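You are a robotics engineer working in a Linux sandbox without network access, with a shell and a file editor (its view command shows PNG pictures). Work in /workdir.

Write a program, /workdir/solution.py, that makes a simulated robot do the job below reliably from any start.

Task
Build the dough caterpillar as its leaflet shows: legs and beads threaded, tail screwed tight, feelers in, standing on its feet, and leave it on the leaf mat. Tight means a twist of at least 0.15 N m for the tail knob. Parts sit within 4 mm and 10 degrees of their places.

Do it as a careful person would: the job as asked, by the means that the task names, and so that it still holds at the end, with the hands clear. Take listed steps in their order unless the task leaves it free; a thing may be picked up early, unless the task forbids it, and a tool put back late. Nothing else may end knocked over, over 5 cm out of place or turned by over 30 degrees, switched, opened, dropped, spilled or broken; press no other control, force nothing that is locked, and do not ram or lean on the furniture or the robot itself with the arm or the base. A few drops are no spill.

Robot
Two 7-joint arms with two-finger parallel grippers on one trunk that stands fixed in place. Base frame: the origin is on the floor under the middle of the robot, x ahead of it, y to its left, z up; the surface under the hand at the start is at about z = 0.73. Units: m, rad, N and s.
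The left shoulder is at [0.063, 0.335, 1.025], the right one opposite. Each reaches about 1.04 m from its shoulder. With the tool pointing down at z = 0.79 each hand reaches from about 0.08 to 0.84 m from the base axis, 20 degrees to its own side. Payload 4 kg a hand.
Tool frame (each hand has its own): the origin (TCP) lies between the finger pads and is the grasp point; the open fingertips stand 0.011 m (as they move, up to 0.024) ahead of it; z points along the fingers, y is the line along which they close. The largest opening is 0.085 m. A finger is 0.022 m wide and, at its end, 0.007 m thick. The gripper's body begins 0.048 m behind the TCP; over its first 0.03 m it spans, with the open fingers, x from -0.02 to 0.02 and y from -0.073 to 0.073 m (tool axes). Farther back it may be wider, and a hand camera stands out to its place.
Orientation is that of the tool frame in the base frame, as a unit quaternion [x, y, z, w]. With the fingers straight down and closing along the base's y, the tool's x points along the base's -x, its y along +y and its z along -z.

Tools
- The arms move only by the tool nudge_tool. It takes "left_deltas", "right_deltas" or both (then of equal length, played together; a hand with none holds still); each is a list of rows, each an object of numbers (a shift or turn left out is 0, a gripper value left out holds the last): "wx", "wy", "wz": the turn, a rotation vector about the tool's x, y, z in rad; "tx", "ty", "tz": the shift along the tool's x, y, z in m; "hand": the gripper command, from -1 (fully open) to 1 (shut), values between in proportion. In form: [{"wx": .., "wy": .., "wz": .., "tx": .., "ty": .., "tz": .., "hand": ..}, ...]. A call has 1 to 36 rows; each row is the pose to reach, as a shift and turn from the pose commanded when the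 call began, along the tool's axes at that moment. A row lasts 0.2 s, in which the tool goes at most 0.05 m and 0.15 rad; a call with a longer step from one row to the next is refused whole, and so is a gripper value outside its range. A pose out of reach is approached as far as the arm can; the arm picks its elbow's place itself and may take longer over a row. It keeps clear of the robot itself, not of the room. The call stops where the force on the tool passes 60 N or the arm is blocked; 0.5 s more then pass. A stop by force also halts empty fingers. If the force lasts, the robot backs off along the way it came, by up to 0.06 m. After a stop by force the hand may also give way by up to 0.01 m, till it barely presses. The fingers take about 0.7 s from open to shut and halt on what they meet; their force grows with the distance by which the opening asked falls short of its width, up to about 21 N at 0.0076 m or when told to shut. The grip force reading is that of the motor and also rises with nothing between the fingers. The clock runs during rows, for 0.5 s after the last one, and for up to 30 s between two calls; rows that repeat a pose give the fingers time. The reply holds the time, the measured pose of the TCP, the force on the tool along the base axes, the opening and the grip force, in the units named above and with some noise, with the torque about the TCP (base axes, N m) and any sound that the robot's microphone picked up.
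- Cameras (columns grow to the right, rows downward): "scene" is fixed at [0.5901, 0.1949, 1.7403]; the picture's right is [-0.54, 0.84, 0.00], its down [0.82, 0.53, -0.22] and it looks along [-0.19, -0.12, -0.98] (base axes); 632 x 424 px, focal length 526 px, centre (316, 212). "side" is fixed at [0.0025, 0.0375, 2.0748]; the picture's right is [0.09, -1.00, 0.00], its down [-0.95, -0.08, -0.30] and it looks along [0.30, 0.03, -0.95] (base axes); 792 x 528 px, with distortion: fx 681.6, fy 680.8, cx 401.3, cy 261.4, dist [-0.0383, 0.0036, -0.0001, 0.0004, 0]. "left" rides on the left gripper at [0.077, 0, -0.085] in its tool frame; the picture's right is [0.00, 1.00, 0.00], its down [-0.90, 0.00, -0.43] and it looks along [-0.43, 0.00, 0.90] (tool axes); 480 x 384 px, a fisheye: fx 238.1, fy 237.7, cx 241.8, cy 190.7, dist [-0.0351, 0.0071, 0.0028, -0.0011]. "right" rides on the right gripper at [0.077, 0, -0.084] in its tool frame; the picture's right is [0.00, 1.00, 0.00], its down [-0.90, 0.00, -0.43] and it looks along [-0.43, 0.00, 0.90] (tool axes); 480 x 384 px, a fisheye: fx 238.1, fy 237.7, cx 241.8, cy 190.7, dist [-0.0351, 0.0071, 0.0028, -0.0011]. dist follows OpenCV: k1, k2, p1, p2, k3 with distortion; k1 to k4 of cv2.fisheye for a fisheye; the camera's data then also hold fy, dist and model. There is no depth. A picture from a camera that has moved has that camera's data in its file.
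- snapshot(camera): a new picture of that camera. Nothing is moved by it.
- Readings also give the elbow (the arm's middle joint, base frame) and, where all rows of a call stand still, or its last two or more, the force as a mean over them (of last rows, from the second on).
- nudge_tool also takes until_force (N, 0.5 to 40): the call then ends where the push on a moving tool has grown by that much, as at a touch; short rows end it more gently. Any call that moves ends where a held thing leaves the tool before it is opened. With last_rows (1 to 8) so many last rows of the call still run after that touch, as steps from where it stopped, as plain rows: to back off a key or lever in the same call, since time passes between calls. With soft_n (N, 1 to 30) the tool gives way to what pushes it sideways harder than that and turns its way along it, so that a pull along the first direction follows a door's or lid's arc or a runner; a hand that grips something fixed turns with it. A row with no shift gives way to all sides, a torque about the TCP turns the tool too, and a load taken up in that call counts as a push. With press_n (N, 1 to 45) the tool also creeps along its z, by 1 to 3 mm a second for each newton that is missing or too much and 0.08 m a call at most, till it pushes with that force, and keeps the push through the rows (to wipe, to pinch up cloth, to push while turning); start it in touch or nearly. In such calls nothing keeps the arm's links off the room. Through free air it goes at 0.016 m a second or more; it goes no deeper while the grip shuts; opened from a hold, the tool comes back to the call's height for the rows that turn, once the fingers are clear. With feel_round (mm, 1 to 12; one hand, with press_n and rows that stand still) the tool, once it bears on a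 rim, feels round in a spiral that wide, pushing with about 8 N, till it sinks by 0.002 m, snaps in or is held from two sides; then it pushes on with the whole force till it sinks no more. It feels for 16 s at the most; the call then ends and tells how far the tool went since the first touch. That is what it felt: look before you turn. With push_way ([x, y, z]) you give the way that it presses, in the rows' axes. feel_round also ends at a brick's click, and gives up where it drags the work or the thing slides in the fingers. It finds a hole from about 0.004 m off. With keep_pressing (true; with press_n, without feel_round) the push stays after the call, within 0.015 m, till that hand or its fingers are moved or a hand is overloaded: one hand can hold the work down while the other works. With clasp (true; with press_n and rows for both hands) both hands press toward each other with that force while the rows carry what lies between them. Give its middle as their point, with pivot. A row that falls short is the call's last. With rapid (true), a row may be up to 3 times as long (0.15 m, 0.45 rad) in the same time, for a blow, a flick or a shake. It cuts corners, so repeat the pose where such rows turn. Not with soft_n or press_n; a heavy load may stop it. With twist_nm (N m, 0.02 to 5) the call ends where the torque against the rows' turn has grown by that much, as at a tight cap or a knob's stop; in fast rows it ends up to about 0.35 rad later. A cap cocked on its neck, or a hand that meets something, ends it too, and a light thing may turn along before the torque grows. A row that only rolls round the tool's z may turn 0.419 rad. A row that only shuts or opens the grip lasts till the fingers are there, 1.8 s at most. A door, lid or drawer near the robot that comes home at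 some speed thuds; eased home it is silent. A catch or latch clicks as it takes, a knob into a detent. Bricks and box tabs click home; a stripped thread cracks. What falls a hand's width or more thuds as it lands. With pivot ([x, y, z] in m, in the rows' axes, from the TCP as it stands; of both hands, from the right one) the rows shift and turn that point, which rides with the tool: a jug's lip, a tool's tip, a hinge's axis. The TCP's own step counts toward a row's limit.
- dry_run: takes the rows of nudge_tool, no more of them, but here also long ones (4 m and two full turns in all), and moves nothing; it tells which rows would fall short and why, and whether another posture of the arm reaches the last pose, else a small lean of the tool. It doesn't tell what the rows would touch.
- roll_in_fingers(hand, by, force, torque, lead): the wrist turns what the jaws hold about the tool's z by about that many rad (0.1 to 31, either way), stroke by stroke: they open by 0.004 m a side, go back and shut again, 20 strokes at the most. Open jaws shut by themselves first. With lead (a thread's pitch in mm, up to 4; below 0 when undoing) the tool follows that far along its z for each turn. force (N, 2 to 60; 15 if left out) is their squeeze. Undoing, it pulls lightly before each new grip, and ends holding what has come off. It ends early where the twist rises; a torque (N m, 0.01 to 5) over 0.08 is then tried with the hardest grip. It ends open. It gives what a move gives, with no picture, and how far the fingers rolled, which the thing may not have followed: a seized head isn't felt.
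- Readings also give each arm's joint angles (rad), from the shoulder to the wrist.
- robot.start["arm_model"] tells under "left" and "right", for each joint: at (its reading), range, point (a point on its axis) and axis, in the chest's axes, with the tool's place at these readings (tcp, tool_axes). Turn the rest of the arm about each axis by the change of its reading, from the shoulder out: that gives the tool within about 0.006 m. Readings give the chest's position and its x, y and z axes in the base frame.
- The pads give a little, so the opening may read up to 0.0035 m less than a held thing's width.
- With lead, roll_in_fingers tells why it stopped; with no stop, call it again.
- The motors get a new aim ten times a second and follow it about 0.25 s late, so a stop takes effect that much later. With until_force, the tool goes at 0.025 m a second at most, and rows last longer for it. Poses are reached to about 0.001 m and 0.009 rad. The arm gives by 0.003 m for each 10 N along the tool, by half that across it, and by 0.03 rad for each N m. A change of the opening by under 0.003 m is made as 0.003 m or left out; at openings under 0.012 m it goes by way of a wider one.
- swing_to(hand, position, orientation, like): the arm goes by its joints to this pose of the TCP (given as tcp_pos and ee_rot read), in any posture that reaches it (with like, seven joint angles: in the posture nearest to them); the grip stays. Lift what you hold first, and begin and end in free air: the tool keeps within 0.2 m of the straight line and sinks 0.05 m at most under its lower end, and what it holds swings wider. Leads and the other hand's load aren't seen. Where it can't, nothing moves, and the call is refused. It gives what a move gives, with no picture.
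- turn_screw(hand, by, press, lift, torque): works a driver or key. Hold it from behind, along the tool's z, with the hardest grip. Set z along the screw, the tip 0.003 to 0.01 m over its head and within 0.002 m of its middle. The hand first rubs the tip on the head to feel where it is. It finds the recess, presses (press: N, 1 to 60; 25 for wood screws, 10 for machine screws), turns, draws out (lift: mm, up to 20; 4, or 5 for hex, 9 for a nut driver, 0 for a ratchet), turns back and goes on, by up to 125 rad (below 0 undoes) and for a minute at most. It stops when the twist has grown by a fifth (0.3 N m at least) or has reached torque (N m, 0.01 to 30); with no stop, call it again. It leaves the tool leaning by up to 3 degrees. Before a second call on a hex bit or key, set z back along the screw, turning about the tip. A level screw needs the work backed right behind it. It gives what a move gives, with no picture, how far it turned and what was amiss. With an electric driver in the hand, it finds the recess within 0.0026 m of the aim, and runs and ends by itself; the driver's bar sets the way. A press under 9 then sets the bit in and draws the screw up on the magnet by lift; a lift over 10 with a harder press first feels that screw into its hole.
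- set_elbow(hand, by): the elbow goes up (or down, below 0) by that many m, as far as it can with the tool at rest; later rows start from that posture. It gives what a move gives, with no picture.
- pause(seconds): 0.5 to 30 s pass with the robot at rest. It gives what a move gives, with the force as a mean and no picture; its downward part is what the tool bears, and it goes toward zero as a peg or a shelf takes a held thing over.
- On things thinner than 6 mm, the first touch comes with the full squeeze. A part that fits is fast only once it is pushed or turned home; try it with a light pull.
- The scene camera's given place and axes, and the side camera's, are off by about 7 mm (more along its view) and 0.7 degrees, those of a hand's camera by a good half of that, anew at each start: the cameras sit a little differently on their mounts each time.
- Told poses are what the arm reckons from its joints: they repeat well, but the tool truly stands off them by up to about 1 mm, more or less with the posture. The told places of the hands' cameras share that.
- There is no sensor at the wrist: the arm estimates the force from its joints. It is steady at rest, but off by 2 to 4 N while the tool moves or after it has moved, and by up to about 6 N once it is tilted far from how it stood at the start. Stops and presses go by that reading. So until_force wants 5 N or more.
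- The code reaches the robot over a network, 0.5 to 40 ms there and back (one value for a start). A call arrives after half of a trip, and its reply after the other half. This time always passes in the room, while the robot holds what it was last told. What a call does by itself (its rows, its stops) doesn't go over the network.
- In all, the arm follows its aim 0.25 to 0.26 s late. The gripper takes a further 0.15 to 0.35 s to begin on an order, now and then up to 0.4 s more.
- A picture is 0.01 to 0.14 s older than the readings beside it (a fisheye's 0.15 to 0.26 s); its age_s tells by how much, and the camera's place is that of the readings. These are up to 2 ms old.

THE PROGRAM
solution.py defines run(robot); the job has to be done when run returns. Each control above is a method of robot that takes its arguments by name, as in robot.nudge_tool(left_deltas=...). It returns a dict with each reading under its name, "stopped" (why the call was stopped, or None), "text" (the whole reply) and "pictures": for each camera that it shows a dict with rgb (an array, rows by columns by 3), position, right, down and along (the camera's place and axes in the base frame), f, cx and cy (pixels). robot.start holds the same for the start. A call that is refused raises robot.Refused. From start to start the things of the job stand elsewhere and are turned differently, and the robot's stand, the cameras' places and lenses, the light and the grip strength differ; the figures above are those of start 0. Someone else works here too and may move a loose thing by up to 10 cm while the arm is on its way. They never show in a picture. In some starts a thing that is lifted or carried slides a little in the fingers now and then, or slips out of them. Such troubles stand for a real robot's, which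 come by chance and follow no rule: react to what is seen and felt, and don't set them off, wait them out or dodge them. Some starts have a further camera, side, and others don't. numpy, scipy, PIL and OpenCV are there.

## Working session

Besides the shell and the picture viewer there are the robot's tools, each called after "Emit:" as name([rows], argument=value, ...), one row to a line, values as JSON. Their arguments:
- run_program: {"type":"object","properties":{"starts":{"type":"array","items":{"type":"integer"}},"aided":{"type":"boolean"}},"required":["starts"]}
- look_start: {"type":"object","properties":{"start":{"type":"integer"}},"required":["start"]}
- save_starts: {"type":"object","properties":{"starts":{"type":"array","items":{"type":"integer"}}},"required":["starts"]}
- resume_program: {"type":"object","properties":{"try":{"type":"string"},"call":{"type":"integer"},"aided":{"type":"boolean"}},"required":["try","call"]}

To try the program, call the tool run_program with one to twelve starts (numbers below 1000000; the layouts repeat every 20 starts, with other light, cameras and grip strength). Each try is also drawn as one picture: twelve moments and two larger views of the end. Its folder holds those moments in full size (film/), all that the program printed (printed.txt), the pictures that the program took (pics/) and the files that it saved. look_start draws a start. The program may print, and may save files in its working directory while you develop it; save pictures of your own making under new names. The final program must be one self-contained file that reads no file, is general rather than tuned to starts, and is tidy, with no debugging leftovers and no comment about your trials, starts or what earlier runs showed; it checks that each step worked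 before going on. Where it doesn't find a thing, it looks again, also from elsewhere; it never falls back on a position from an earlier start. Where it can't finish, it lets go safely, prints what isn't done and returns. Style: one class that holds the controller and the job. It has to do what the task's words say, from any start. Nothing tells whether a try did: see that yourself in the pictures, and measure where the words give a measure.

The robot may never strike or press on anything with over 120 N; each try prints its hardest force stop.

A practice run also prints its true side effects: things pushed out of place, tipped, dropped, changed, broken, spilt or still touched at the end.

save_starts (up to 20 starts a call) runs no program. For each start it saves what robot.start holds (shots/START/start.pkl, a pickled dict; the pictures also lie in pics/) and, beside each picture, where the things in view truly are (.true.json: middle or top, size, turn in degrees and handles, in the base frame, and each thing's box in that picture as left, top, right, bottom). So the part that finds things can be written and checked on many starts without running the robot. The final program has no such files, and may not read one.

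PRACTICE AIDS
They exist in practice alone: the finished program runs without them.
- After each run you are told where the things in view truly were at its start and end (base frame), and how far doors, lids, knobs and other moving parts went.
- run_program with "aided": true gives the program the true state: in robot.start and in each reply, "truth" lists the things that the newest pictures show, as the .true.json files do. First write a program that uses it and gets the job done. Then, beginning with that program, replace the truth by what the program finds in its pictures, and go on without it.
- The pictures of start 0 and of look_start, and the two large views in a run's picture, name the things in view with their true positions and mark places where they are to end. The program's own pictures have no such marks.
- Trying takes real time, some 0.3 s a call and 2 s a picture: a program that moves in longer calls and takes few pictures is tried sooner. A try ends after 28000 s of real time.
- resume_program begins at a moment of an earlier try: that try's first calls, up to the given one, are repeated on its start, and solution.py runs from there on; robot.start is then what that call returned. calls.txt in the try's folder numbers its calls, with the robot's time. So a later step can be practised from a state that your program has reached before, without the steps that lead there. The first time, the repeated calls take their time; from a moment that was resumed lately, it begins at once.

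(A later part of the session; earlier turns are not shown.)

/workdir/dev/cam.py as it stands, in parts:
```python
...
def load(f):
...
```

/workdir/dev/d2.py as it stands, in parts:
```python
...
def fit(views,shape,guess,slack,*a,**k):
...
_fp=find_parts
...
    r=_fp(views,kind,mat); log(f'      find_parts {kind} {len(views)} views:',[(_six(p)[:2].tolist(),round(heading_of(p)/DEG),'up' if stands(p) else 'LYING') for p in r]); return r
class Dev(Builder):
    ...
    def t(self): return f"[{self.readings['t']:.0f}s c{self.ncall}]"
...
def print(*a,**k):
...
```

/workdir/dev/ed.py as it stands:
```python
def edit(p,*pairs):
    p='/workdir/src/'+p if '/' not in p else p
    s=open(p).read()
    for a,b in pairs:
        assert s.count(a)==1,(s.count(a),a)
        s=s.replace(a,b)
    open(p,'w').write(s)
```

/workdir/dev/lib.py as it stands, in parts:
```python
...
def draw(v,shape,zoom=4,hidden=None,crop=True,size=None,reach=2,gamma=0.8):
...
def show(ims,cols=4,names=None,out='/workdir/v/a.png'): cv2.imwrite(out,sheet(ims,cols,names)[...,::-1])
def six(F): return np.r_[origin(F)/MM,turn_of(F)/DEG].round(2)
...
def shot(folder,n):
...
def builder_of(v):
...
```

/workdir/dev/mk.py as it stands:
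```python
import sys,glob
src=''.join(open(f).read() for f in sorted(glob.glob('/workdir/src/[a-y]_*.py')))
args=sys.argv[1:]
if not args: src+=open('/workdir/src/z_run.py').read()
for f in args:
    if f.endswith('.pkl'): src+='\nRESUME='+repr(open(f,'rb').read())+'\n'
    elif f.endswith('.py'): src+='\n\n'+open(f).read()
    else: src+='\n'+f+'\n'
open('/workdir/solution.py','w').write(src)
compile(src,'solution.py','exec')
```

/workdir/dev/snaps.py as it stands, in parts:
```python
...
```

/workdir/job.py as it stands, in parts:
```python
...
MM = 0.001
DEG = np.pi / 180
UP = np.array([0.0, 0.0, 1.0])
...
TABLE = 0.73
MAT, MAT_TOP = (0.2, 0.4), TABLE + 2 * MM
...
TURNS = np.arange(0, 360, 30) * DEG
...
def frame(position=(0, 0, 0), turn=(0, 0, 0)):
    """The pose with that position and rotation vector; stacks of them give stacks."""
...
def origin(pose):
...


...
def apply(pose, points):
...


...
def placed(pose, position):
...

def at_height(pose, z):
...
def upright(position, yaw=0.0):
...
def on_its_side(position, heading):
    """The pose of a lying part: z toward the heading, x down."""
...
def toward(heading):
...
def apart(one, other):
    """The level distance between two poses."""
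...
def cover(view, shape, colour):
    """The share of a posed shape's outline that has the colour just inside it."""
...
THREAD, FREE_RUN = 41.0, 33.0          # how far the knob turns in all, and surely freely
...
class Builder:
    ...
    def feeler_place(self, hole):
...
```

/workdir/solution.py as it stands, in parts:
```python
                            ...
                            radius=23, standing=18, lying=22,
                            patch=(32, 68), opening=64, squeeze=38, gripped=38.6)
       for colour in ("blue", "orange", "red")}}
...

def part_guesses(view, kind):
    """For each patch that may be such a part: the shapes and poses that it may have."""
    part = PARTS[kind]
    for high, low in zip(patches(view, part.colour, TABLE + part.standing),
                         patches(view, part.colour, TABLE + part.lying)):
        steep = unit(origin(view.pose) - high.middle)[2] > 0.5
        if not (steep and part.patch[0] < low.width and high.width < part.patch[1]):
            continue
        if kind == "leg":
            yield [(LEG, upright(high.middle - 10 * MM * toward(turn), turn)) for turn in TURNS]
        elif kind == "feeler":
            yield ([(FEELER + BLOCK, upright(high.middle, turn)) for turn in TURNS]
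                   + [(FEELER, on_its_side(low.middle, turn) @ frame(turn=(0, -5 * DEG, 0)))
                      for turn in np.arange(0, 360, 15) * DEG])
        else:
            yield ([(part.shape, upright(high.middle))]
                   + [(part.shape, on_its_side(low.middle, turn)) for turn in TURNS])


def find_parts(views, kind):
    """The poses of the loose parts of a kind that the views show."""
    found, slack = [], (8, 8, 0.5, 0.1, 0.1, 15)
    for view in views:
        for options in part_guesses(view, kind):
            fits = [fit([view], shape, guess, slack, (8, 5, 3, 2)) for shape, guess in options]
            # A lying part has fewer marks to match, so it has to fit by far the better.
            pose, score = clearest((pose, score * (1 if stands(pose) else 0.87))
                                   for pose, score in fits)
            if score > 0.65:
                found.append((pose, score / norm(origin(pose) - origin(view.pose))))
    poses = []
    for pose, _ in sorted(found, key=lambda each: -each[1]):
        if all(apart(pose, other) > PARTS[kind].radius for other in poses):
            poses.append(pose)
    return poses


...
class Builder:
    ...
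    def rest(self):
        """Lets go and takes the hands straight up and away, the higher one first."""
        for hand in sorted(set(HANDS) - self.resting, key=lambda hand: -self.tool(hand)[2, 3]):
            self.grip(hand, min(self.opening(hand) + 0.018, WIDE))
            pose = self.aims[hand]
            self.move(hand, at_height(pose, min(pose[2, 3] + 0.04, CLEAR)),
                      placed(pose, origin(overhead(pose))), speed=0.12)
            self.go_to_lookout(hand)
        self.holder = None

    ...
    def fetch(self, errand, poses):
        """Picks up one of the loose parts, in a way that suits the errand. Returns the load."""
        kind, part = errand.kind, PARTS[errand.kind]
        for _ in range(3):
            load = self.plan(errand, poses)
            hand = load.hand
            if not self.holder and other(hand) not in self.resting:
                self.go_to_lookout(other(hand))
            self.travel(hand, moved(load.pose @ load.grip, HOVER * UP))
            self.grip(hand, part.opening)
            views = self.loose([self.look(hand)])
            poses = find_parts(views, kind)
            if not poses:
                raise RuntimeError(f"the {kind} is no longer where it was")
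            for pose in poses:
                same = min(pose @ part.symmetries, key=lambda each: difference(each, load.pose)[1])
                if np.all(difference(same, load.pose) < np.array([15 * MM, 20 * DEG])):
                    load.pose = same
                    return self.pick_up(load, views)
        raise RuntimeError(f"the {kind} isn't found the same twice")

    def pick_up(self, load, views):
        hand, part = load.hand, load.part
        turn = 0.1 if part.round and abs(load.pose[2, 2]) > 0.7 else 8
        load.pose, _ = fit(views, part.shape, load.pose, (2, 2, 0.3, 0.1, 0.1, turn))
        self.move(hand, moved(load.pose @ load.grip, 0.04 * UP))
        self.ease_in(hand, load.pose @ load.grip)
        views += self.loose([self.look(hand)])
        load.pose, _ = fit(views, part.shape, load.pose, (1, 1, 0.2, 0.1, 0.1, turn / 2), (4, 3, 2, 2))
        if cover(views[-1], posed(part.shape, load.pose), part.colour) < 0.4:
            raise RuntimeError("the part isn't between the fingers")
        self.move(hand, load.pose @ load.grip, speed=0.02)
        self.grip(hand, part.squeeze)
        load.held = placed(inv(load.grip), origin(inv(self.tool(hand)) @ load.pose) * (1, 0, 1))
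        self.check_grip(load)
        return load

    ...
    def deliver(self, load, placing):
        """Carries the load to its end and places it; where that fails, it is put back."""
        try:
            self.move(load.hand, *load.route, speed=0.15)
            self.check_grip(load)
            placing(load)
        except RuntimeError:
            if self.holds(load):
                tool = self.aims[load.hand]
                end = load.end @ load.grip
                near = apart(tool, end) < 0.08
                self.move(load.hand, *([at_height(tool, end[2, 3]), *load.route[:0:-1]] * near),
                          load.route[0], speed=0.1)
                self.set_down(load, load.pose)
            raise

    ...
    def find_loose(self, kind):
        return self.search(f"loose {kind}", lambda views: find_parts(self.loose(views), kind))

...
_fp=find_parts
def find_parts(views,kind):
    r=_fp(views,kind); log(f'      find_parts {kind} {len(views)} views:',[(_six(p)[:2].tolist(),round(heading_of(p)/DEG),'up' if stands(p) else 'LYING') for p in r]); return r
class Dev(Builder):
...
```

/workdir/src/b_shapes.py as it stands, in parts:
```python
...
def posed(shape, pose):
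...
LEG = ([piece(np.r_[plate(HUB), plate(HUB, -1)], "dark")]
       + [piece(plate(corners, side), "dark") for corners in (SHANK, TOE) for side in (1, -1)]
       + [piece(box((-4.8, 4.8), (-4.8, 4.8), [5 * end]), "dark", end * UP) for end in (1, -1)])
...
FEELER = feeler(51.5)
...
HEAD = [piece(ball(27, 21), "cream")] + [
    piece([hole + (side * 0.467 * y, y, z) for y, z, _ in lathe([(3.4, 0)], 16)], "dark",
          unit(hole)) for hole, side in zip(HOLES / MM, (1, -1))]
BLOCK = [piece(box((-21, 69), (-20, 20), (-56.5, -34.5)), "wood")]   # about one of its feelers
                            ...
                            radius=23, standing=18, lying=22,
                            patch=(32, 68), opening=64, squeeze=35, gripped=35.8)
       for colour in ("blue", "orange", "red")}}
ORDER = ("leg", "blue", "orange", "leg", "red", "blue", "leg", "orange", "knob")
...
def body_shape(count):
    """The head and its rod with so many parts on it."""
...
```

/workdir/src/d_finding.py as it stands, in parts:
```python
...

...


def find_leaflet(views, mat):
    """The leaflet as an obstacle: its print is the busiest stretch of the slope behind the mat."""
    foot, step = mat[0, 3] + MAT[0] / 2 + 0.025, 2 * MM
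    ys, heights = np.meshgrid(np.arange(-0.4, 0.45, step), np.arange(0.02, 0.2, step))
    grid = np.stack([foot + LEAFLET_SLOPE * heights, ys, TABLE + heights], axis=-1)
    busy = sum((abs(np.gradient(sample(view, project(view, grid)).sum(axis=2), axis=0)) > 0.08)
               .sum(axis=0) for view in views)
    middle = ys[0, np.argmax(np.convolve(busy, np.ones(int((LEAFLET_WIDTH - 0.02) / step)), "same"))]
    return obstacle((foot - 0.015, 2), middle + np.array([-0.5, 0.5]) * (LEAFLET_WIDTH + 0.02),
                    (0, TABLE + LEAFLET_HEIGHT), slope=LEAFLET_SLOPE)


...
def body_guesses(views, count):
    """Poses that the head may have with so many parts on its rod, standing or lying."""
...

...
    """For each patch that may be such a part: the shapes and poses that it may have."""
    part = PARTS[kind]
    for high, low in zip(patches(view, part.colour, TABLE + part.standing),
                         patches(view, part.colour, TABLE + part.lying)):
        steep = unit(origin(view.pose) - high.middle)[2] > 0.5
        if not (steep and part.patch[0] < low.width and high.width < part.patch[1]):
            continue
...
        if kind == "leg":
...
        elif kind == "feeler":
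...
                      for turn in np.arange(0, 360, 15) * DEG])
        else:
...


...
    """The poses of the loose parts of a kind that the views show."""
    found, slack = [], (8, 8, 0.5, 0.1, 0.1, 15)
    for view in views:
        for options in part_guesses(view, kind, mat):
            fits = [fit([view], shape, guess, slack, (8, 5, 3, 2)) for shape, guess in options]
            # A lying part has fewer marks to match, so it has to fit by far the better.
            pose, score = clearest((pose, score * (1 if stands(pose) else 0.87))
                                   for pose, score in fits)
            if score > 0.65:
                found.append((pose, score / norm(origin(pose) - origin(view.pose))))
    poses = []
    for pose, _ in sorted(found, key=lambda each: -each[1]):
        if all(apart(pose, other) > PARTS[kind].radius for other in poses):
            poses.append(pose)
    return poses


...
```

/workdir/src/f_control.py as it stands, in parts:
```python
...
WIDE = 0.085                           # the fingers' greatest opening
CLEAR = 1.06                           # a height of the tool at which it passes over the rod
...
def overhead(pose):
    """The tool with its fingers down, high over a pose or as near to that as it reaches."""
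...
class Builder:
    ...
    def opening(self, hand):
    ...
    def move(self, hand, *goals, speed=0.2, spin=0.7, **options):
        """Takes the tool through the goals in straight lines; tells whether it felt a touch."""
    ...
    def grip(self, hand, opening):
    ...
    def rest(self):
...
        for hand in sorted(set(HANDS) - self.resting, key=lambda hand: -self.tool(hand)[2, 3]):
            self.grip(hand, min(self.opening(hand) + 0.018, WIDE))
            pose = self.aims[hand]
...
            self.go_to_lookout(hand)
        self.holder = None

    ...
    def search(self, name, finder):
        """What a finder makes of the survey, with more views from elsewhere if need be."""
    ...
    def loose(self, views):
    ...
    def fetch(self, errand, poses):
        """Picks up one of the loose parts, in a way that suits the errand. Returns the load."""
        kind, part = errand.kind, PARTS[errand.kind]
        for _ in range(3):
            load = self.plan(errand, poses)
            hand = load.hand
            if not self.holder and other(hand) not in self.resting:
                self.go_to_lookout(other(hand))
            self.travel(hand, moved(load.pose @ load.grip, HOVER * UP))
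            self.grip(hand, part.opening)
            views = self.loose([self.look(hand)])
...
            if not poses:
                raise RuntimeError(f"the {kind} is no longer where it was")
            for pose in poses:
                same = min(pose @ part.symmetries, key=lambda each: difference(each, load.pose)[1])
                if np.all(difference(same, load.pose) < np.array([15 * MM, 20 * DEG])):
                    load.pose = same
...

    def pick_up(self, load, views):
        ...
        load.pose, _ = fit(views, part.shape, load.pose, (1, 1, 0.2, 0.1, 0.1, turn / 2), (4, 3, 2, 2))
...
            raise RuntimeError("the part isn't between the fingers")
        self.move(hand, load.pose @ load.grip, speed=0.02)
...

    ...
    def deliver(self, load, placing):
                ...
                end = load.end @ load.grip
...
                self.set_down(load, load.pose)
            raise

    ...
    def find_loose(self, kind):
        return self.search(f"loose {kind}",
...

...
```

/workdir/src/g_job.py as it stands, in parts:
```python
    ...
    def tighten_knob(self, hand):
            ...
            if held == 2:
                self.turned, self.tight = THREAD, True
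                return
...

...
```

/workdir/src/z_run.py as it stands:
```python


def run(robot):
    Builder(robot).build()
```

```bash
cd /workdir && cat > /tmp/e.py <<'E'
exec(open('/workdir/dev/ed.py').read())
edit('b_shapes.py',('squeeze=38, gripped=38.6','squeeze=35, gripped=35.8'))
edit('d_finding.py',
('''def find_leaflet(views, mat):''','''def on_mat(mat, points, margin=0.0):
    return (abs(apply(inv(mat), points)[..., :2]) < np.divide(MAT, 2) - margin).all()


def find_leaflet(views, mat):'''),
('def part_guesses(view, kind):','def part_guesses(view, kind, mat):'),
('''            continue
        if kind == "leg":
            yield [(LEG, upright(high.middle - 10 * MM * toward(turn), turn)) for turn in TURNS]
        elif kind == "feeler":
            yield ([(FEELER + BLOCK, upright(high.middle, turn)) for turn in TURNS]
                   + [(FEELER, on_its_side(low.middle, turn) @ frame(turn=(0, -5 * DEG, 0)))
                      for turn in np.arange(0, 360, 15) * DEG])
        else:
            yield ([(part.shape, upright(high.middle))]
                   + [(part.shape, on_its_side(low.middle, turn)) for turn in TURNS])
''','''            continue
        high, low = (patch.middle + (MAT_TOP - TABLE) * on_mat(mat, low.middle[None]) * UP
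                     for patch in (high, low))
        if kind == "leg":
            yield [(LEG, upright(high - 10 * MM * toward(turn), turn)) for turn in TURNS]
        elif kind == "feeler":
            yield ([(FEELER + BLOCK, upright(high, turn)) for turn in TURNS]
                   + [(FEELER, on_its_side(low, turn) @ frame(turn=(0, -5 * DEG, 0)))
                      for turn in np.arange(0, 360, 15) * DEG])
        else:
            yield ([(part.shape, upright(high))]
                   + [(part.shape, on_its_side(low, turn)) for turn in TURNS])
'''),
('def find_parts(views, kind):','def find_parts(views, kind, mat):'),
('in part_guesses(view, kind):','in part_guesses(view, kind, mat):'),
)
edit('f_control.py',
('poses = find_parts(views, kind)','poses = find_parts(views, kind, self.mat)'),
('''        return self.search(f"loose {kind}", lambda views: find_parts(self.loose(views), kind))''',
'''        return self.search(f"loose {kind}",
                           lambda views: find_parts(self.loose(views), kind, self.mat))'''),
('''        if cover(views[-1], posed(part.shape, load.pose), part.colour) < 0.4:
''','''        if fit(views[-1:], part.shape, load.pose, (1, 1, 0.5, 0.1, 0.1, 1), (3, 2))[1] < 0.35:
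'''),
('''                near = apart(tool, end) < 0.08
                self.move(load.hand, *([at_height(tool, end[2, 3]), *load.route[:0:-1]] * near),
                          load.route[0], speed=0.1)
''','''                if apart(tool, end) < 0.08:
                    self.move(load.hand, at_height(tool, end[2, 3]), *load.route[:0:-1], speed=0.1)
                self.move(load.hand, load.route[0], speed=0.1)
'''),
('''        """Lets go and takes the hands straight up and away, the higher one first."""''',
'''        """Lets go and takes the hands back, up and away, the higher one first."""'''),
('''            self.grip(hand, min(self.opening(hand) + 0.018, WIDE))
            pose = self.aims[hand]
            self.move(hand, at_height(pose, min(pose[2, 3] + 0.04, CLEAR)),
                      placed(pose, origin(overhead(pose))), speed=0.12)
''','''            self.grip(hand, min(self.opening(hand) + 0.018, WIDE))
            pose = self.aims[hand]
            back = pose @ frame((0, 0, -np.clip(CLEAR - pose[2, 3], 0, 0.05)))
            self.move(hand, back, placed(back, origin(overhead(back))), speed=0.12)
'''),
)
s=open('/workdir/dev/d2.py').read()
s=s.replace("def find_parts(views,kind):\n    r=_fp(views,kind)","def find_parts(views,kind,mat):\n    r=_fp(views,kind,mat)")
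open('/workdir/dev/d2.py','w').write(s)
E
python3 /tmp/e.py; cat > /tmp/a.py <<'E'
exec(open('dev/lib.py').read())
f='024_start4'
fs=sorted(glob.glob(f'runs/{f}/snap_*')); ns=[int(g.split('snap_')[1][:3]) for g in fs][-6:]
vs=[shot(f,n) for n in ns]; print([v.tag for v in vs])
t0=time.time()
for k in (2,3,4,5,6):
    gs=list(body_guesses(vs[:k],9)); fits=[fit(vs[:k],body_shape(9),g,(6,6,.5,.1,.1,6)) for g in gs[12:]]
    print(k,len(gs),[(round(s,2),six(p)[:2].tolist()) for p,s in fits],time.time()-t0)
show([v.raw for v in vs],3,[v.tag for v in vs])
E
python3 /tmp/a.py | sed 's/np.float64//g' | cut -c1-600
```

```text
['096_left_survey-survey', '097_right_survey-survey', '098_left_search-survey', '099_right_search-survey', '100_left_search-survey', '101_right_search-survey']
2 13 [((0.69), [576.71, 143.73])] 0.209791898727417
3 15 [((0.7), [577.02, 144.41]), ((0.71), [577.02, 144.44]), ((0.11), [504.34, 134.67])] 0.7855274677276611
4 15 [((0.69), [577.03, 144.38]), ((0.69), [577.04, 144.42]), ((0.11), [505.57, 134.77])] 1.542001485824585
5 17 [((0.67), [576.78, 144.08]), ((0.67), [576.8, 144.09]), ((0.11), [503.33, 134.02]), ((0.11), [503.14, 134.07]), ((0.67), [576.78, 144.09])] 2.9250869750976562
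6 17 [((0.65), [576.81, 144.26]), ((0.65), [576.83, 144.27]), ((0.11), [503.27, 134.4]), ((0.11), [502.81, 134.38]), ((0.65), [576.81, 144.26])] 4.588066577911377
```

View /workdir/v/a.png

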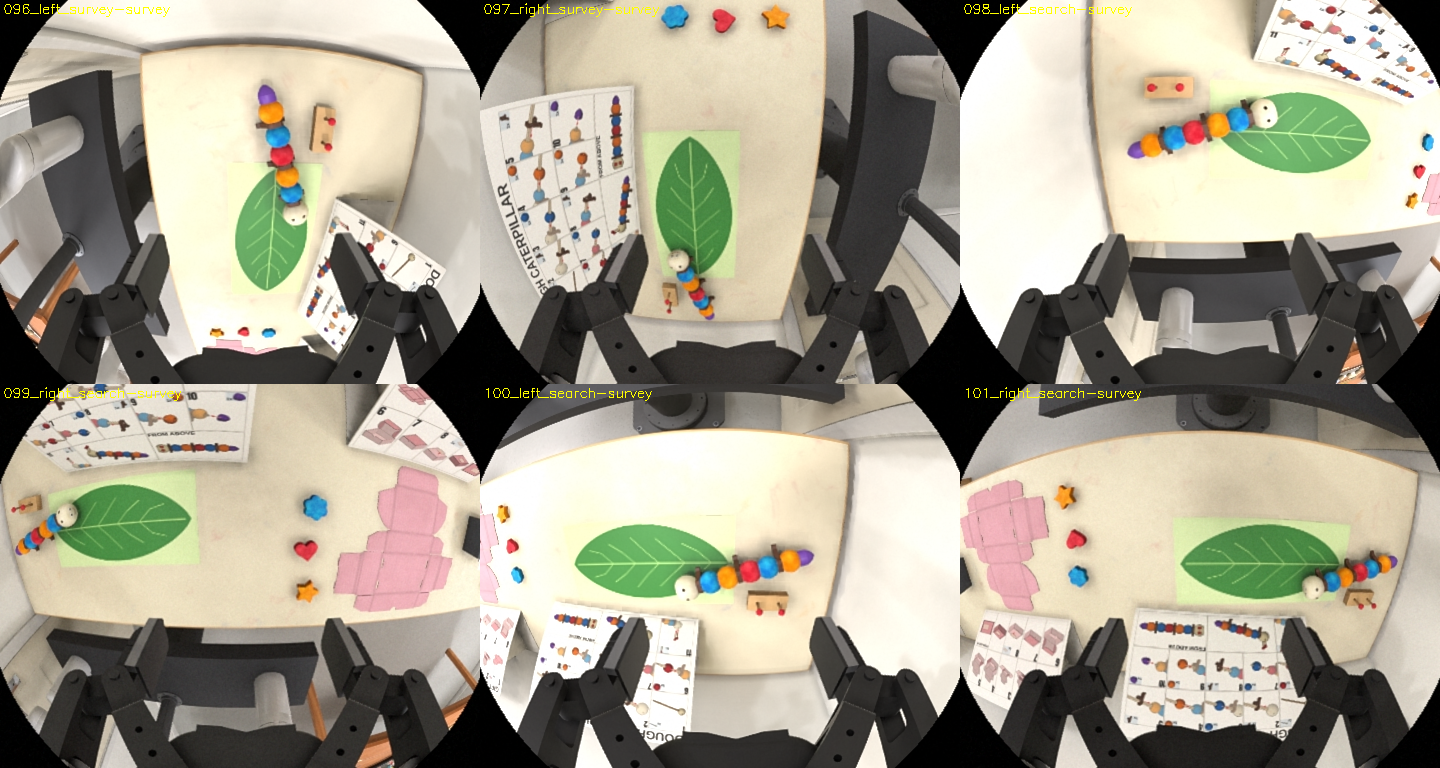

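```bash
cd /workdir && cat > /tmp/e.py <<'E'
exec(open('/workdir/dev/ed.py').read())
edit('g_job.py',
('self.turned, self.tight = THREAD, True','self.count, self.turned, self.tight = len(ORDER), THREAD, True'),
)
E
python3 /tmp/e.py; ls runs/024_start4/state*; python3 dev/mk.py dev/d2.py runs/024_start4/state_0362.pkl
```

```text
runs/024_start4/state_0017.pkl
runs/024_start4/state_0036.pkl
runs/024_start4/state_0050.pkl
runs/024_start4/state_0073.pkl
runs/024_start4/state_0091.pkl
runs/024_start4/state_0105.pkl
runs/024_start4/state_0139.pkl
runs/024_start4/state_0170.pkl
runs/024_start4/state_0201.pkl
runs/024_start4/state_0234.pkl
runs/024_start4/state_0267.pkl
runs/024_start4/state_0298.pkl
runs/024_start4/state_0331.pkl
runs/024_start4/state_0362.pkl
```

Emit:
resume_program(try="024_start4", call=362, aided=true)

```text
start 4: the program ran to its end; ended at 1124 s after 252 calls; force stops 0; side effects: grub feeler1 is still touched; picture: runs/026_start4/film.png
truly, at the start (base frame, m): leaf mat top [0.535, 0.04, 0.732], turned -90.0 degrees; caterpillar head middle [0.561, 0.043, 0.864], turned 21.0 degrees; leg piece middle [0.339, 0.095, 0.735], turned -24.0 degrees; dough bead middle [0.372, -0.008, 0.748], turned 96.0 degrees; dough bead middle [0.489, 0.296, 0.748], turned 128.0 degrees; leg piece middle [0.392, -0.221, 0.735], turned 44.0 degrees; dough bead middle [0.306, -0.021, 0.748], turned 83.0 degrees; dough bead middle [0.334, 0.174, 0.748], turned 92.0 degrees; leg piece middle [0.375, 0.336, 0.735], turned 165.0 degrees; dough bead middle [0.47, -0.227, 0.748], turned 90.0 degrees; feeler middle [0.624, 0.34, 0.765], turned 88.0 degrees; feeler middle [0.622, 0.292, 0.765], turned 88.0 degrees; tail knob middle [0.569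, -0.213, 0.747], turned -55.0 degrees; feeler block middle [0.623, 0.316, 0.741], turned -92.0 degrees; dough caterpillar leaflet middle [0.757, -0.057, 0.863], turned -94.0 degrees; heart middle [0.467, -0.383, 0.739], turned -80.0 degrees
truly, at the end (base frame, m): leaf mat top [0.535, 0.04, 0.732], turned -90.0 degrees; caterpillar head middle [0.536, 0.049, 0.767], turned -177.0 degrees; leg piece middle [0.537, 0.053, 0.757], turned -22.0 degrees; dough bead middle [0.535, -0.006, 0.766], turned -1.0 degrees; dough bead middle [0.537, 0.076, 0.765], turned 178.0 degrees; leg piece middle [0.538, 0.135, 0.756], turned -154.0 degrees; dough bead middle [0.536, 0.03, 0.766], turned -1.0 degrees; dough bead middle [0.538, 0.112, 0.766], turned -1.0 degrees; leg piece middle [0.535, -0.029, 0.758], turned -10.0 degrees; dough bead middle [0.534, -0.051, 0.767], turned -1.0 degrees; feeler middle [0.714, 0.342, 0.736], turned 84.0 degrees; feeler middle [0.534, 0.161, 0.805], turned 56.0 degrees; tail knob middle [0.533, -0.086, 0.768], turned -168.0 degrees; feeler block middle [0.623, 0.316, 0.741], turned -92.0 degrees; dough caterpillar leaflet middle [0.757, -0.057, 0.863], turned -94.0 degrees; heart middle [0.467, -0.383, 0.739], turned -80.0 degrees
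truly, parts that move: door lever turns from 0 (shut) to 40 (open) degrees: -0 at the start, -0 to -0 on the way, -0 at the end
[986s c525] Setback: the head's holes aren't where they were.
[1024s c554] Setback: the head's holes aren't where they were.
[1063s c583] Setback: the head's holes aren't where they were.
[1124s c614] Setback: the head's holes aren't where they were.
given up
```

```bash
cd /workdir; cut -c1-220 runs/026_start4/log.txt | grep -v "close_on 0 ->" | head -120
```

```text
    look 78 [629s c364] left survey<survey
    look 79 [630s c366] right survey<survey
SURVEY [630s c366] 02:30:09 count 8 body [488.23  99.04 752.38] 0.4 squared True tight False feelers [] mat [534.5  39.6   0.5] leaflet -0.058 next ['screwing the tail tight']
      find_parts knob 2 views: [([569.9, -212.9], 0, 'up')]
    look 80 [641s c370] left face_head<hold_head
      fit face_head score 0.71 shift [-0.98 -1.58  0.5 ] turn [-0.03 -0.02 -0.  ] -> [487.25  97.45 752.88]
      grip [647s c373] left close_on 0.0465 -> 0.0515 12.1
    plan knob right cost 1.0 from [ 569.92 -212.86] heading 90 lean 0 to [ 487.17   97.61 1023.88] heading 90 
    look 81 [654s c377] right fetch<screw_tail
      find_parts knob 1 views: [([569.9, -211.8], -2, 'up')]
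      fit pick_up score 0.86 shift [ 0.01 -0.07 -0.  ] turn [ 0.  0. -0.] -> [ 569.86 -211.92  746.99]
    look 82 [658s c381] right pick_up<fetch
      fit pick_up score 0.78 shift [-0.15  0.6   0.03] turn [0. 0. 0.] -> [ 569.71 -211.33  747.03]
      fit pick_up score 0.84 shift [-0.01  0.05  0.03] turn [0.   0.   0.01] -> [ 569.7  -211.28  747.05]
      grip [660s c383] right pick_up 0.0 -> 0.0317 25.9
    look 83 [667s c387] right look_at_load<look_at_load
      held [-0.4 -0.   0.2 -0.  -0.  -0. ] change [-0. -0. -0. -0. -0. -0.] w 0.0317 true-est [-0.14 -0.87 -0.61] tilt 0 yaw -53.0 vs 90
    look 84 [670s c390] right look_at_load<look_at_load
      held [-0.4 -0.   0.2 -0.  -0.  -0. ] change [-0. -0. -0. -0. -0. -0.] w 0.0317 true-est [-0.04 -1.44 -0.99] tilt 0 yaw -53.0 vs 90
      fit find_top score 0.90 shift [ 1.19  1.27 -0.09] turn [-0. -0. -0.] -> [488.36  98.87 996.79]
    look 85 [673s c393] right look_at_load<look_at_load
      held [-0.5 -0.   0.1 -0.   0.  -0. ] change [-0.1  0.  -0.1  0.   0.  -0. ] w 0.0317 true-est [ 0.07 -0.95 -0.13] tilt 0 yaw -53.0 vs 90
      [829s c432] roll_in_fingers tighten_knob<screw_tail right [0.4888, 0.0994, 1.012] F [0.7, 0.8, -0.7] w 0.0476 ['fingers rolled: 9.372', 'strokes: 5', 'stopped: the twist at the wrist rose to the torque asked for']
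      [842s c434] roll_in_fingers tighten_knob<screw_tail right [0.4888, 0.0985, 1.014] F [0.3, 0.7, 0.4] w 0.0476 ['fingers rolled: 0.035', 'strokes: 2', 'stopped: the twist at the wrist rose to the torque asked for']
    look 86 [865s c446] left survey<survey
    look 87 [866s c448] right survey<survey
SURVEY [866s c448] 02:45:51 count 9 body [488.44  98.73 752.88] 0.4 squared True tight True feelers [] mat [534.5  39.6   0.5] leaflet -0.058 next ['standing it on its feet on the mat']
    look 88 [877s c453] right take_top<lay_down
      fit find_top score 0.85 shift [-1.83 -1.6  -0.04] turn [-0.    0.01  0.  ] -> [ 486.54   97.27 1000.84]
      off [883s c457] shift_work<lay_down right [-0.5  0.   2.1  0.2 -0.1 -0. ] q [ 0.48  0.91 -0.97  0.8   0.72  1.68  2.03]
      off [895s c460] lay_down<build right [ 2.2  0.5 -1.2 -0.4  0.6 -0.5] q [-0.75  1.29 -1.07  1.7   0.37  0.65  1.45]
      [914s c467] swing_to go_to_lookout<rest right [0.47, -0.1703, 1.1101] F [1.6, 0.9, -0.9] w 0.0848 []
    look 89 [915s c469] left survey<survey
    look 90 [916s c471] right survey<survey
SURVEY [916s c471] 02:47:34 count 9 body [538.79 162.21 765.83] -91.0 squared True tight True feelers [] mat [534.5  39.6   0.5] leaflet -0.058 next ['putting in the feelers']
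      find_parts feeler 2 views: [([624.5, 340.6], -92, 'up'), ([622.6, 292.6], 88, 'up')]
    plan feeler left cost 0.7 from [622.65 292.6 ] heading -122 lean 0 to [527.46 163.6  858.63] heading 179 
    look 91 [924s c475] left fetch<add_feeler
      find_parts feeler 1 views: [([624.3, 339.8], -92, 'up'), ([622.5, 291.8], 88, 'up')]
      fit pick_up score 0.65 shift [-0.12 -0.55  0.  ] turn [-0.  0.  0.] -> [622.41 291.23 786.52]
    look 92 [929s c479] left pick_up<fetch
      fit pick_up score 0.57 shift [-0.27 -0.68  0.04] turn [ 0. -0.  0.] -> [622.14 290.55 786.56]
      fit pick_up score 0.59 shift [-0.05 -0.12  0.  ] turn [0. 0. 0.] -> [622.1  290.43 786.56]
      grip [930s c481] left pick_up 0.0 -> 0.0148 25.7
    look 93 [936s c485] left look_at_load<look_at_load
      held [ 0.6 -0.  -0.3 -0.7  1.2 -0. ] change [ 0.2 -0.   0.1 -0.7  1.2 -0. ] w 0.0148 true-est [ 0.59  0.11 -0.81] tilt 1 yaw 29.0 vs 179
    look 94 [938s c488] left look_at_load<look_at_load
      held [ 0.6  0.  -0.3 -0.7  1.2 -0. ] change [0. 0. 0. 0. 0. 0.] w 0.0148 true-est [ 0.53  0.42 -0.72] tilt 1 yaw 28.0 vs 179
      fit find_holes score 0.37 shift [ 0.21 -1.1   0.1 ] turn [0. 0. 0.] -> [539.   161.11 765.93]
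      fit find_holes score 0.63 shift [ 2.34 -0.07 -0.05] turn [ 0.    0.01 -0.13] -> [541.34 161.04 765.88]
    look 95 [941s c491] left look_at_load<look_at_load
      held [ 0.6  0.  -0.3 -0.7  1.2 -0. ] change [ 0. -0.  0. -0. -0.  0.] w 0.0148 true-est [ 0.82  0.41 -0.03] tilt 1 yaw 29.0 vs 179
    look 96 [945s c495] left look_at_load<look_at_load
      held [ 0.6  0.  -0.3 -0.7  1.2 -0. ] change [-0.  0. -0. -0.  0.  0.] w 0.0148 true-est [ 0.54 -0.19 -0.02] tilt 1 yaw 29.0 vs 179
      off [947s c496] insert<deliver left [ 0.5  0.4 -1.6  0.2  0.1 -0.1] q [ 0.53  0.69  0.33  1.6  -0.28  0.91 -0.09]
      grip [948s c497] left rest 0.0328 -> 0.0333 0.1
    look 97 [956s c502] left survey<survey
    look 98 [957s c504] right survey<survey
SURVEY [957s c504] 02:48:32 count 9 body [539.08 161.99 765.78] -91.2 squared True tight True feelers [] mat [534.5  39.6   0.5] leaflet -0.058 next ['putting in the feelers']
      find_parts feeler 2 views: [([625.4, 340.4], -93, 'up')]
    plan feeler left cost 0.8 from [625.39 340.38] heading -153 lean 0 to [527.77 163.43 858.58] heading 179 
    look 99 [965s c508] left fetch<add_feeler
      find_parts feeler 1 views: [([624.4, 340.1], -93, 'up')]
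      fit pick_up score 0.69 shift [-0.12 -0.07 -0.  ] turn [-0. -0. -0.] -> [624.24 340.   786.54]
    look 100 [970s c512] left pick_up<fetch
      fit pick_up score 0.48 shift [-0.41 -0.51  0.03] turn [-0. -0.  0.] -> [623.83 339.5  786.57]
      fit pick_up score 0.47 shift [-0.13 -0.12  0.02] turn [0.   0.   0.01] -> [623.7  339.37 786.6 ]
      grip [972s c514] left pick_up 0.0 -> 0.0148 26.0
    look 101 [976s c518] left look_at_load<look_at_load
      held [ 0.6 -0.1  0.4 -0.   0.  -0. ] change [ 0.  -0.1  0.  -0.   0.  -0. ] w 0.0148 true-est [ 0.41 -0.45 -0.2 ] tilt 0 yaw 59.0 vs 179
    look 102 [979s c521] left look_at_load<look_at_load
      held [ 0.6 -0.1  0.4  0.   0.1 -0. ] change [ 0.  -0.   0.   0.1  0.  -0. ] w 0.0148 true-est [ 0.54  0.06 -0.03] tilt 0 yaw 59.0 vs 179
      fit find_holes score 0.35 shift [ 0.29 -0.97  0.17] turn [-0.    0.    0.05] -> [539.37 161.02 765.95]
      fit find_holes score 0.55 shift [ 2.42 -0.03 -0.07] turn [-0.    0.01 -0.02] -> [541.79 161.   765.88]
PRINT [986s c525] Setback: the head's holes aren't where they were.
['build', 'add_feeler', 'deliver', 'insert', 'find_holes']
      grip [987s c526] left rest 0.0328 -> 0.0333 0.0
    look 103 [995s c531] left survey<survey
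    look 104 [996s c533] right survey<survey
SURVEY [996s c533] 02:49:28 count 9 body [539.13 162.12 765.74] -91.2 squared False tight True feelers [] mat [534.5  39.6   0.5] leaflet -0.058 next ['putting in the feelers']
      find_parts feeler 2 views: [([625.0, 340.7], -92, 'up')]
    plan feeler left cost 0.8 from [625.   340.74] heading -152 lean 0 to [527.82 163.55 858.55] heading 179 
    look 105 [1004s c537] left fetch<add_feeler
      find_parts feeler 1 views: [([624.3, 340.1], -92, 'up')]
      fit pick_up score 0.67 shift [-0.12 -0.34  0.  ] turn [ 0.  0. -0.] -> [624.16 339.77 786.54]
    look 106 [1008s c541] left pick_up<fetch
      fit pick_up score 0.50 shift [-0.29 -0.5   0.03] turn [ 0. -0.  0.] -> [623.87 339.27 786.58]
      fit pick_up score 0.48 shift [-0.09 -0.08  0.01] turn [ 0.   -0.    0.01] -> [623.78 339.18 786.58]
      grip [1010s c543] left pick_up 0.0 -> 0.0148 25.9
    look 107 [1015s c547] left look_at_load<look_at_load
      held [0.1 0.  0.1 0.1 0.1 0. ] change [0.  0.  0.  0.1 0.1 0. ] w 0.0148 true-est [ 0.25 -0.03 -0.19] tilt 0 yaw 59.0 vs 179
      off [1017s c548] look_from_both_sides<insert left [-1.2  0.5  1.   0.   0.1  0.4] q [ 0.63  0.66  0.33  1.53 -0.24  0.99 -0.21]
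    look 108 [1018s c550] left look_at_load<look_at_load
      held [0.1 0.1 0.1 0.1 0.1 0. ] change [-0.   0.  -0.   0.1  0.1  0. ] w 0.0148 true-est [ 1.11  0.62 -0.38] tilt 1 yaw 59.0 vs 179
      fit find_holes score 0.34 shift [ 0.24 -1.11  0.12] turn [-0.    0.01 -0.1 ] -> [539.37 161.01 765.87]
      fit find_holes score 0.62 shift [ 2.45  0.03 -0.08] turn [-0.    0.01  0.07] -> [541.82 161.04 765.79]
PRINT [1024s c554] Setback: the head's holes aren't where they were.
['build', 'add_feeler', 'deliver', 'insert', 'find_holes']
      grip [1026s c555] left rest 0.0328 -> 0.0333 0.0
    look 109 [1033s c560] left survey<survey
    look 110 [1034s c562] right survey<survey
SURVEY [1034s c562] 02:50:24 count 9 body [539.32 162.31 765.63] -91.2 squared False tight True feelers [] mat [534.5  39.6   0.5] leaflet -0.058 next ['putting in the feelers']
      find_parts feeler 2 views: [([625.0, 341.1], -92, 'up'), ([556.3, 257.2], 64, 'LYING')]
    plan feeler left cost 0.8 from [624.99 341.05] heading -152 lean 0 to [528.02 163.75 858.44] heading 179 
      grip [1042s c564] left fetch 0.035 -> 0.0356 0.0
    look 111 [1043s c566] left fetch<add_feeler
      find_parts feeler 1 views: [([624.1, 340.2], -92, 'up')]
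      fit pick_up score 0.68 shift [ 2.23 -0.82 -0.01] turn [ 0.  0. -0.] -> [626.3  339.37 786.52]
    look 112 [1047s c570] left pick_up<fetch
      fit pick_up score 0.49 shift [-0.29 -0.35  0.03] turn [ 0. -0.  0.] -> [626.01 339.02 786.56]
      fit pick_up score 0.47 shift [-0.12 -0.07  0.02] turn [0.   0.   0.01] -> [625.89 338.95 786.57]
      grip [1049s c572] left pick_up 0.0 -> 0.0143 25.5
    look 113 [1054s c576] left look_at_load<look_at_load
      held [ 0.4 -0.1  1.  -0.9 -0.6 -0. ] change [ 0.1 -0.1  0.4 -0.9 -0.6 -0. ] w 0.0143 true-est [ 0.5  -0.48 -0.9 ] tilt 2 yaw 60.0 vs 179
    look 114 [1056s c579] left look_at_load<look_at_load
      held [ 0.4 -0.1  1.  -0.9 -0.6 -0. ] change [-0.   0.  -0.   0.  -0.1 -0. ] w 0.0143 true-est [-0.01  0.15 -0.89] tilt 1 yaw 60.0 vs 179
      fit find_holes score 0.35 shift [-0.26 -1.26  0.08] turn [0.   0.01 0.11] -> [539.07 161.05 765.71]
      fit find_holes score 0.52 shift [ 2.39 -0.07 -0.09] turn [ 0.    0.01 -0.08] -> [541.45 160.98 765.63]
      off [1062s c582] set_down<deliver left [ 1.3 -0.1 -4.2 -0.1  0.3 -0.1] q [ 0.21  0.85  0.44  1.4  -0.41  0.96 -0.16]
      [1063s c583] nudge_tool set_down<deliver left [0.6293, 0.339, 0.8144] F [-0.2, 1.2, 0.4] w 0.0143 ['stopped in row 1 (left hand): the force on the tool changed by as much as was asked; the commanded pose now li']
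```

View /workdir/runs/026_start4/film.png

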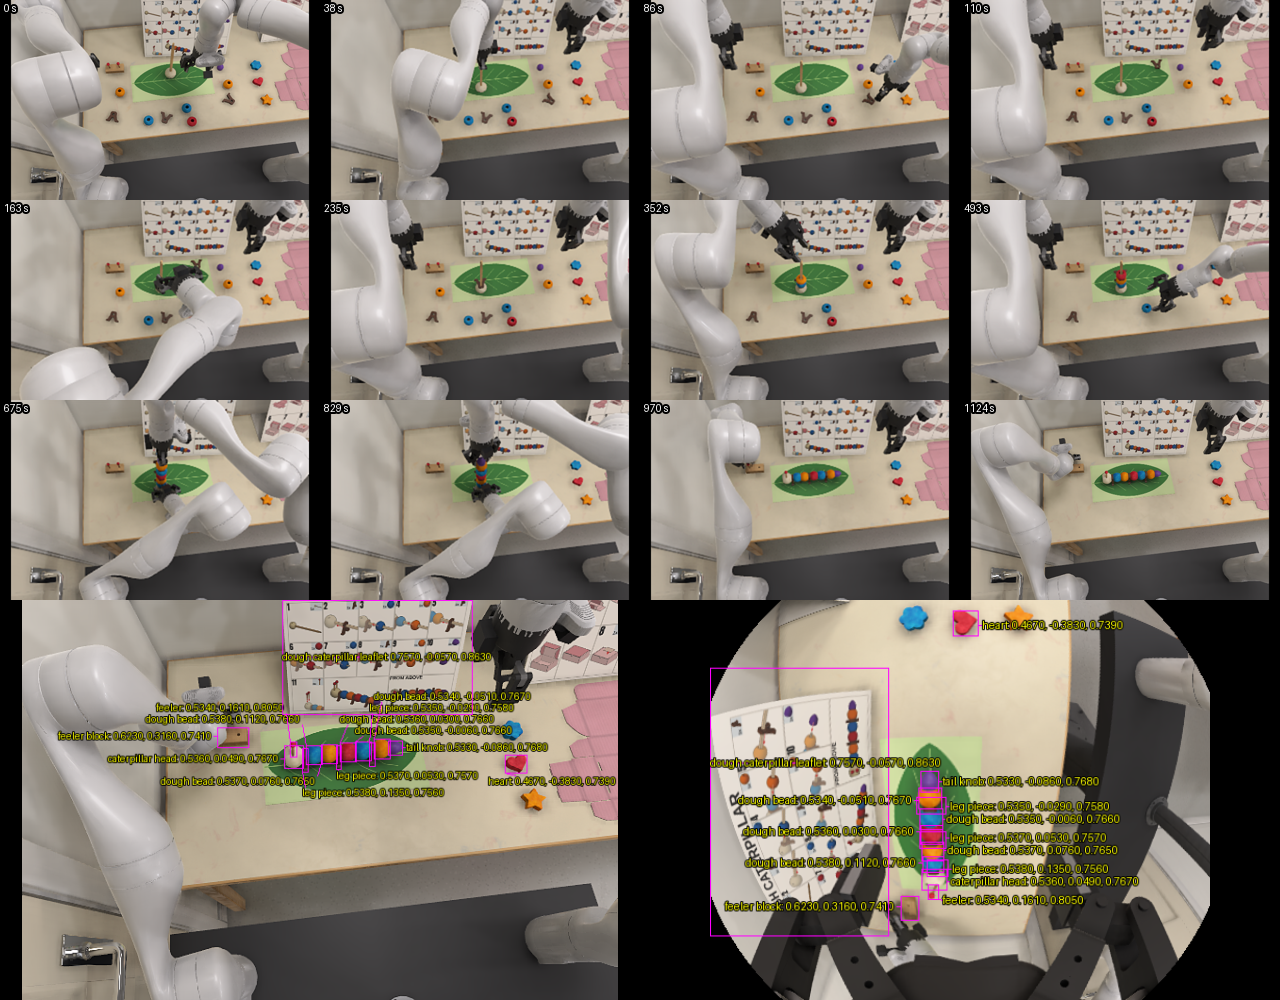

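```bash
cd /workdir && cut -c1-220 runs/026_start4/log.txt | tail -32; cat > /tmp/a.py <<'E'
exec(open('dev/lib.py').read())
f='026_start4'
ims=[];names=[]
for n in (93,94,95,96,97,98,101,102):
    v=shot(f,n); b=builder_of(v)
    ims.append(draw(v,posed(HEAD,b.body)+posed(FEELER,b.feeler_place(min((0,1),key=lambda h:b.feeler_place(h)[0,3]))),size=400,gamma=1.3)); names.append(v.tag[:20])
show(ims,4,names)
print([t for t in shot(f,97).truth if t['name'] in('feeler','caterpillar head','leg piece')])
E
python3 /tmp/a.py
```

```text
      fit pick_up score 0.47 shift [-0.12 -0.07  0.02] turn [0.   0.   0.01] -> [625.89 338.95 786.57]
      grip [1049s c572] left pick_up 0.0 -> 0.0143 25.5
    look 113 [1054s c576] left look_at_load<look_at_load
      held [ 0.4 -0.1  1.  -0.9 -0.6 -0. ] change [ 0.1 -0.1  0.4 -0.9 -0.6 -0. ] w 0.0143 true-est [ 0.5  -0.48 -0.9 ] tilt 2 yaw 60.0 vs 179
    look 114 [1056s c579] left look_at_load<look_at_load
      held [ 0.4 -0.1  1.  -0.9 -0.6 -0. ] change [-0.   0.  -0.   0.  -0.1 -0. ] w 0.0143 true-est [-0.01  0.15 -0.89] tilt 1 yaw 60.0 vs 179
      fit find_holes score 0.35 shift [-0.26 -1.26  0.08] turn [0.   0.01 0.11] -> [539.07 161.05 765.71]
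      fit find_holes score 0.52 shift [ 2.39 -0.07 -0.09] turn [ 0.    0.01 -0.08] -> [541.45 160.98 765.63]
      off [1062s c582] set_down<deliver left [ 1.3 -0.1 -4.2 -0.1  0.3 -0.1] q [ 0.21  0.85  0.44  1.4  -0.41  0.96 -0.16]
      [1063s c583] nudge_tool set_down<deliver left [0.6293, 0.339, 0.8144] F [-0.2, 1.2, 0.4] w 0.0143 ['stopped in row 1 (left hand): the force on the tool changed by as much as was asked; the commanded pose now li']
PRINT [1063s c583] Setback: the head's holes aren't where they were.
['build', 'add_feeler', 'deliver', 'insert', 'find_holes']
    look 115 [1072s c589] left survey<survey
    look 116 [1073s c591] right survey<survey
SURVEY [1073s c591] 02:51:19 count 9 body [539.13 162.01 765.61] -91.2 squared False tight True feelers [] mat [534.5  39.6   0.5] leaflet -0.058 next ['putting in the feelers']
      find_parts feeler 2 views: [([694.0, 341.4], -177, 'LYING')]
    plan feeler left cost 19.9 from [693.99 341.36] heading -177 lean 40 to [527.84 163.46 858.43] heading -1 high
    look 117 [1082s c595] left fetch<add_feeler
      find_parts feeler 1 views: [([692.3, 341.4], -177, 'LYING')]
      fit pick_up score 0.95 shift [-0.02 -0.    0.  ] turn [ 0.   -0.   -0.05] -> [692.29 341.38 737.51]
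    look 118 [1087s c599] left pick_up<fetch
      fit pick_up score 0.93 shift [-0.56 -0.16  0.01] turn [ 0.   -0.    0.12] -> [691.73 341.22 737.52]
      fit pick_up score 0.96 shift [-0.02 -0.02  0.05] turn [ 0. -0. -0.] -> [691.71 341.2  737.58]
      grip [1089s c601] left pick_up 0.0 -> 0.0148 25.8
    look 119 [1104s c606] left look_at_load<look_at_load
      held [-0.  -0.1  0.1  0.   0.1 -0. ] change [-0.  -0.1 -0.1  0.   0.1 -0. ] w 0.0148 true-est [ 0.43  0.73 -1.85] tilt 0 yaw -150.0 vs -1
    look 120 [1106s c609] left look_at_load<look_at_load
      held [-0.  -0.1  0.1  0.   0.2 -0. ] change [-0.  -0.  -0.   0.   0.1 -0. ] w 0.0148 true-est [-0.03  0.45 -1.04] tilt 0 yaw -150.0 vs -1
      fit find_holes score 0.28 shift [-0.37 -0.98  0.38] turn [-0.01  0.    0.01] -> [538.76 161.03 765.99]
      fit find_holes score 0.17 shift [0.1  0.38 0.02] turn [-0.    0.   -0.07] -> [538.86 161.41 766.01]
PRINT [1124s c614] Setback: the head's holes aren't where they were.
['build', 'add_feeler', 'deliver', 'insert', 'find_holes']
[{'name': 'caterpillar head', 'centre': [0.536, 0.049, 0.767], 'size': [0.054, 0.054, 0.265], 'yaw': -177.0, 'tilt': 89, 'foot_top_z': [0.735, 0.798]}, {'name': 'leg piece', 'centre': [0.537, 0.053, 0.757], 'size': [0.048, 0.058, 0.01], 'yaw': -22.0, 'tilt': 89, 'foot_top_z': [0.732, 0.782]}, {'name': 'leg piece', 'centre': [0.538, 0.135, 0.756], 'size': [0.048, 0.058, 0.01], 'yaw': -156.0, 'tilt': 90, 'foot_top_z': [0.732, 0.78]}, {'name': 'leg piece', 'centre': [0.535, -0.029, 0.758], 'size': [0.048, 0.058, 0.01], 'yaw': -10.0, 'tilt': 89, 'foot_top_z': [0.732, 0.783]}, {'name': 'feeler', 'centre': [0.624, 0.34, 0.765], 'size': [0.015, 0.015, 0.059], 'yaw': 87.0, 'tilt': 0, 'foot_top_z': [0.735, 0.794]}, {'name': 'feeler', 'centre': [0.534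, 0.162, 0.805], 'size': [0.015, 0.015, 0.059], 'yaw': 30.0, 'tilt': 12, 'foot_top_z': [0.773, 0.836]}]
```

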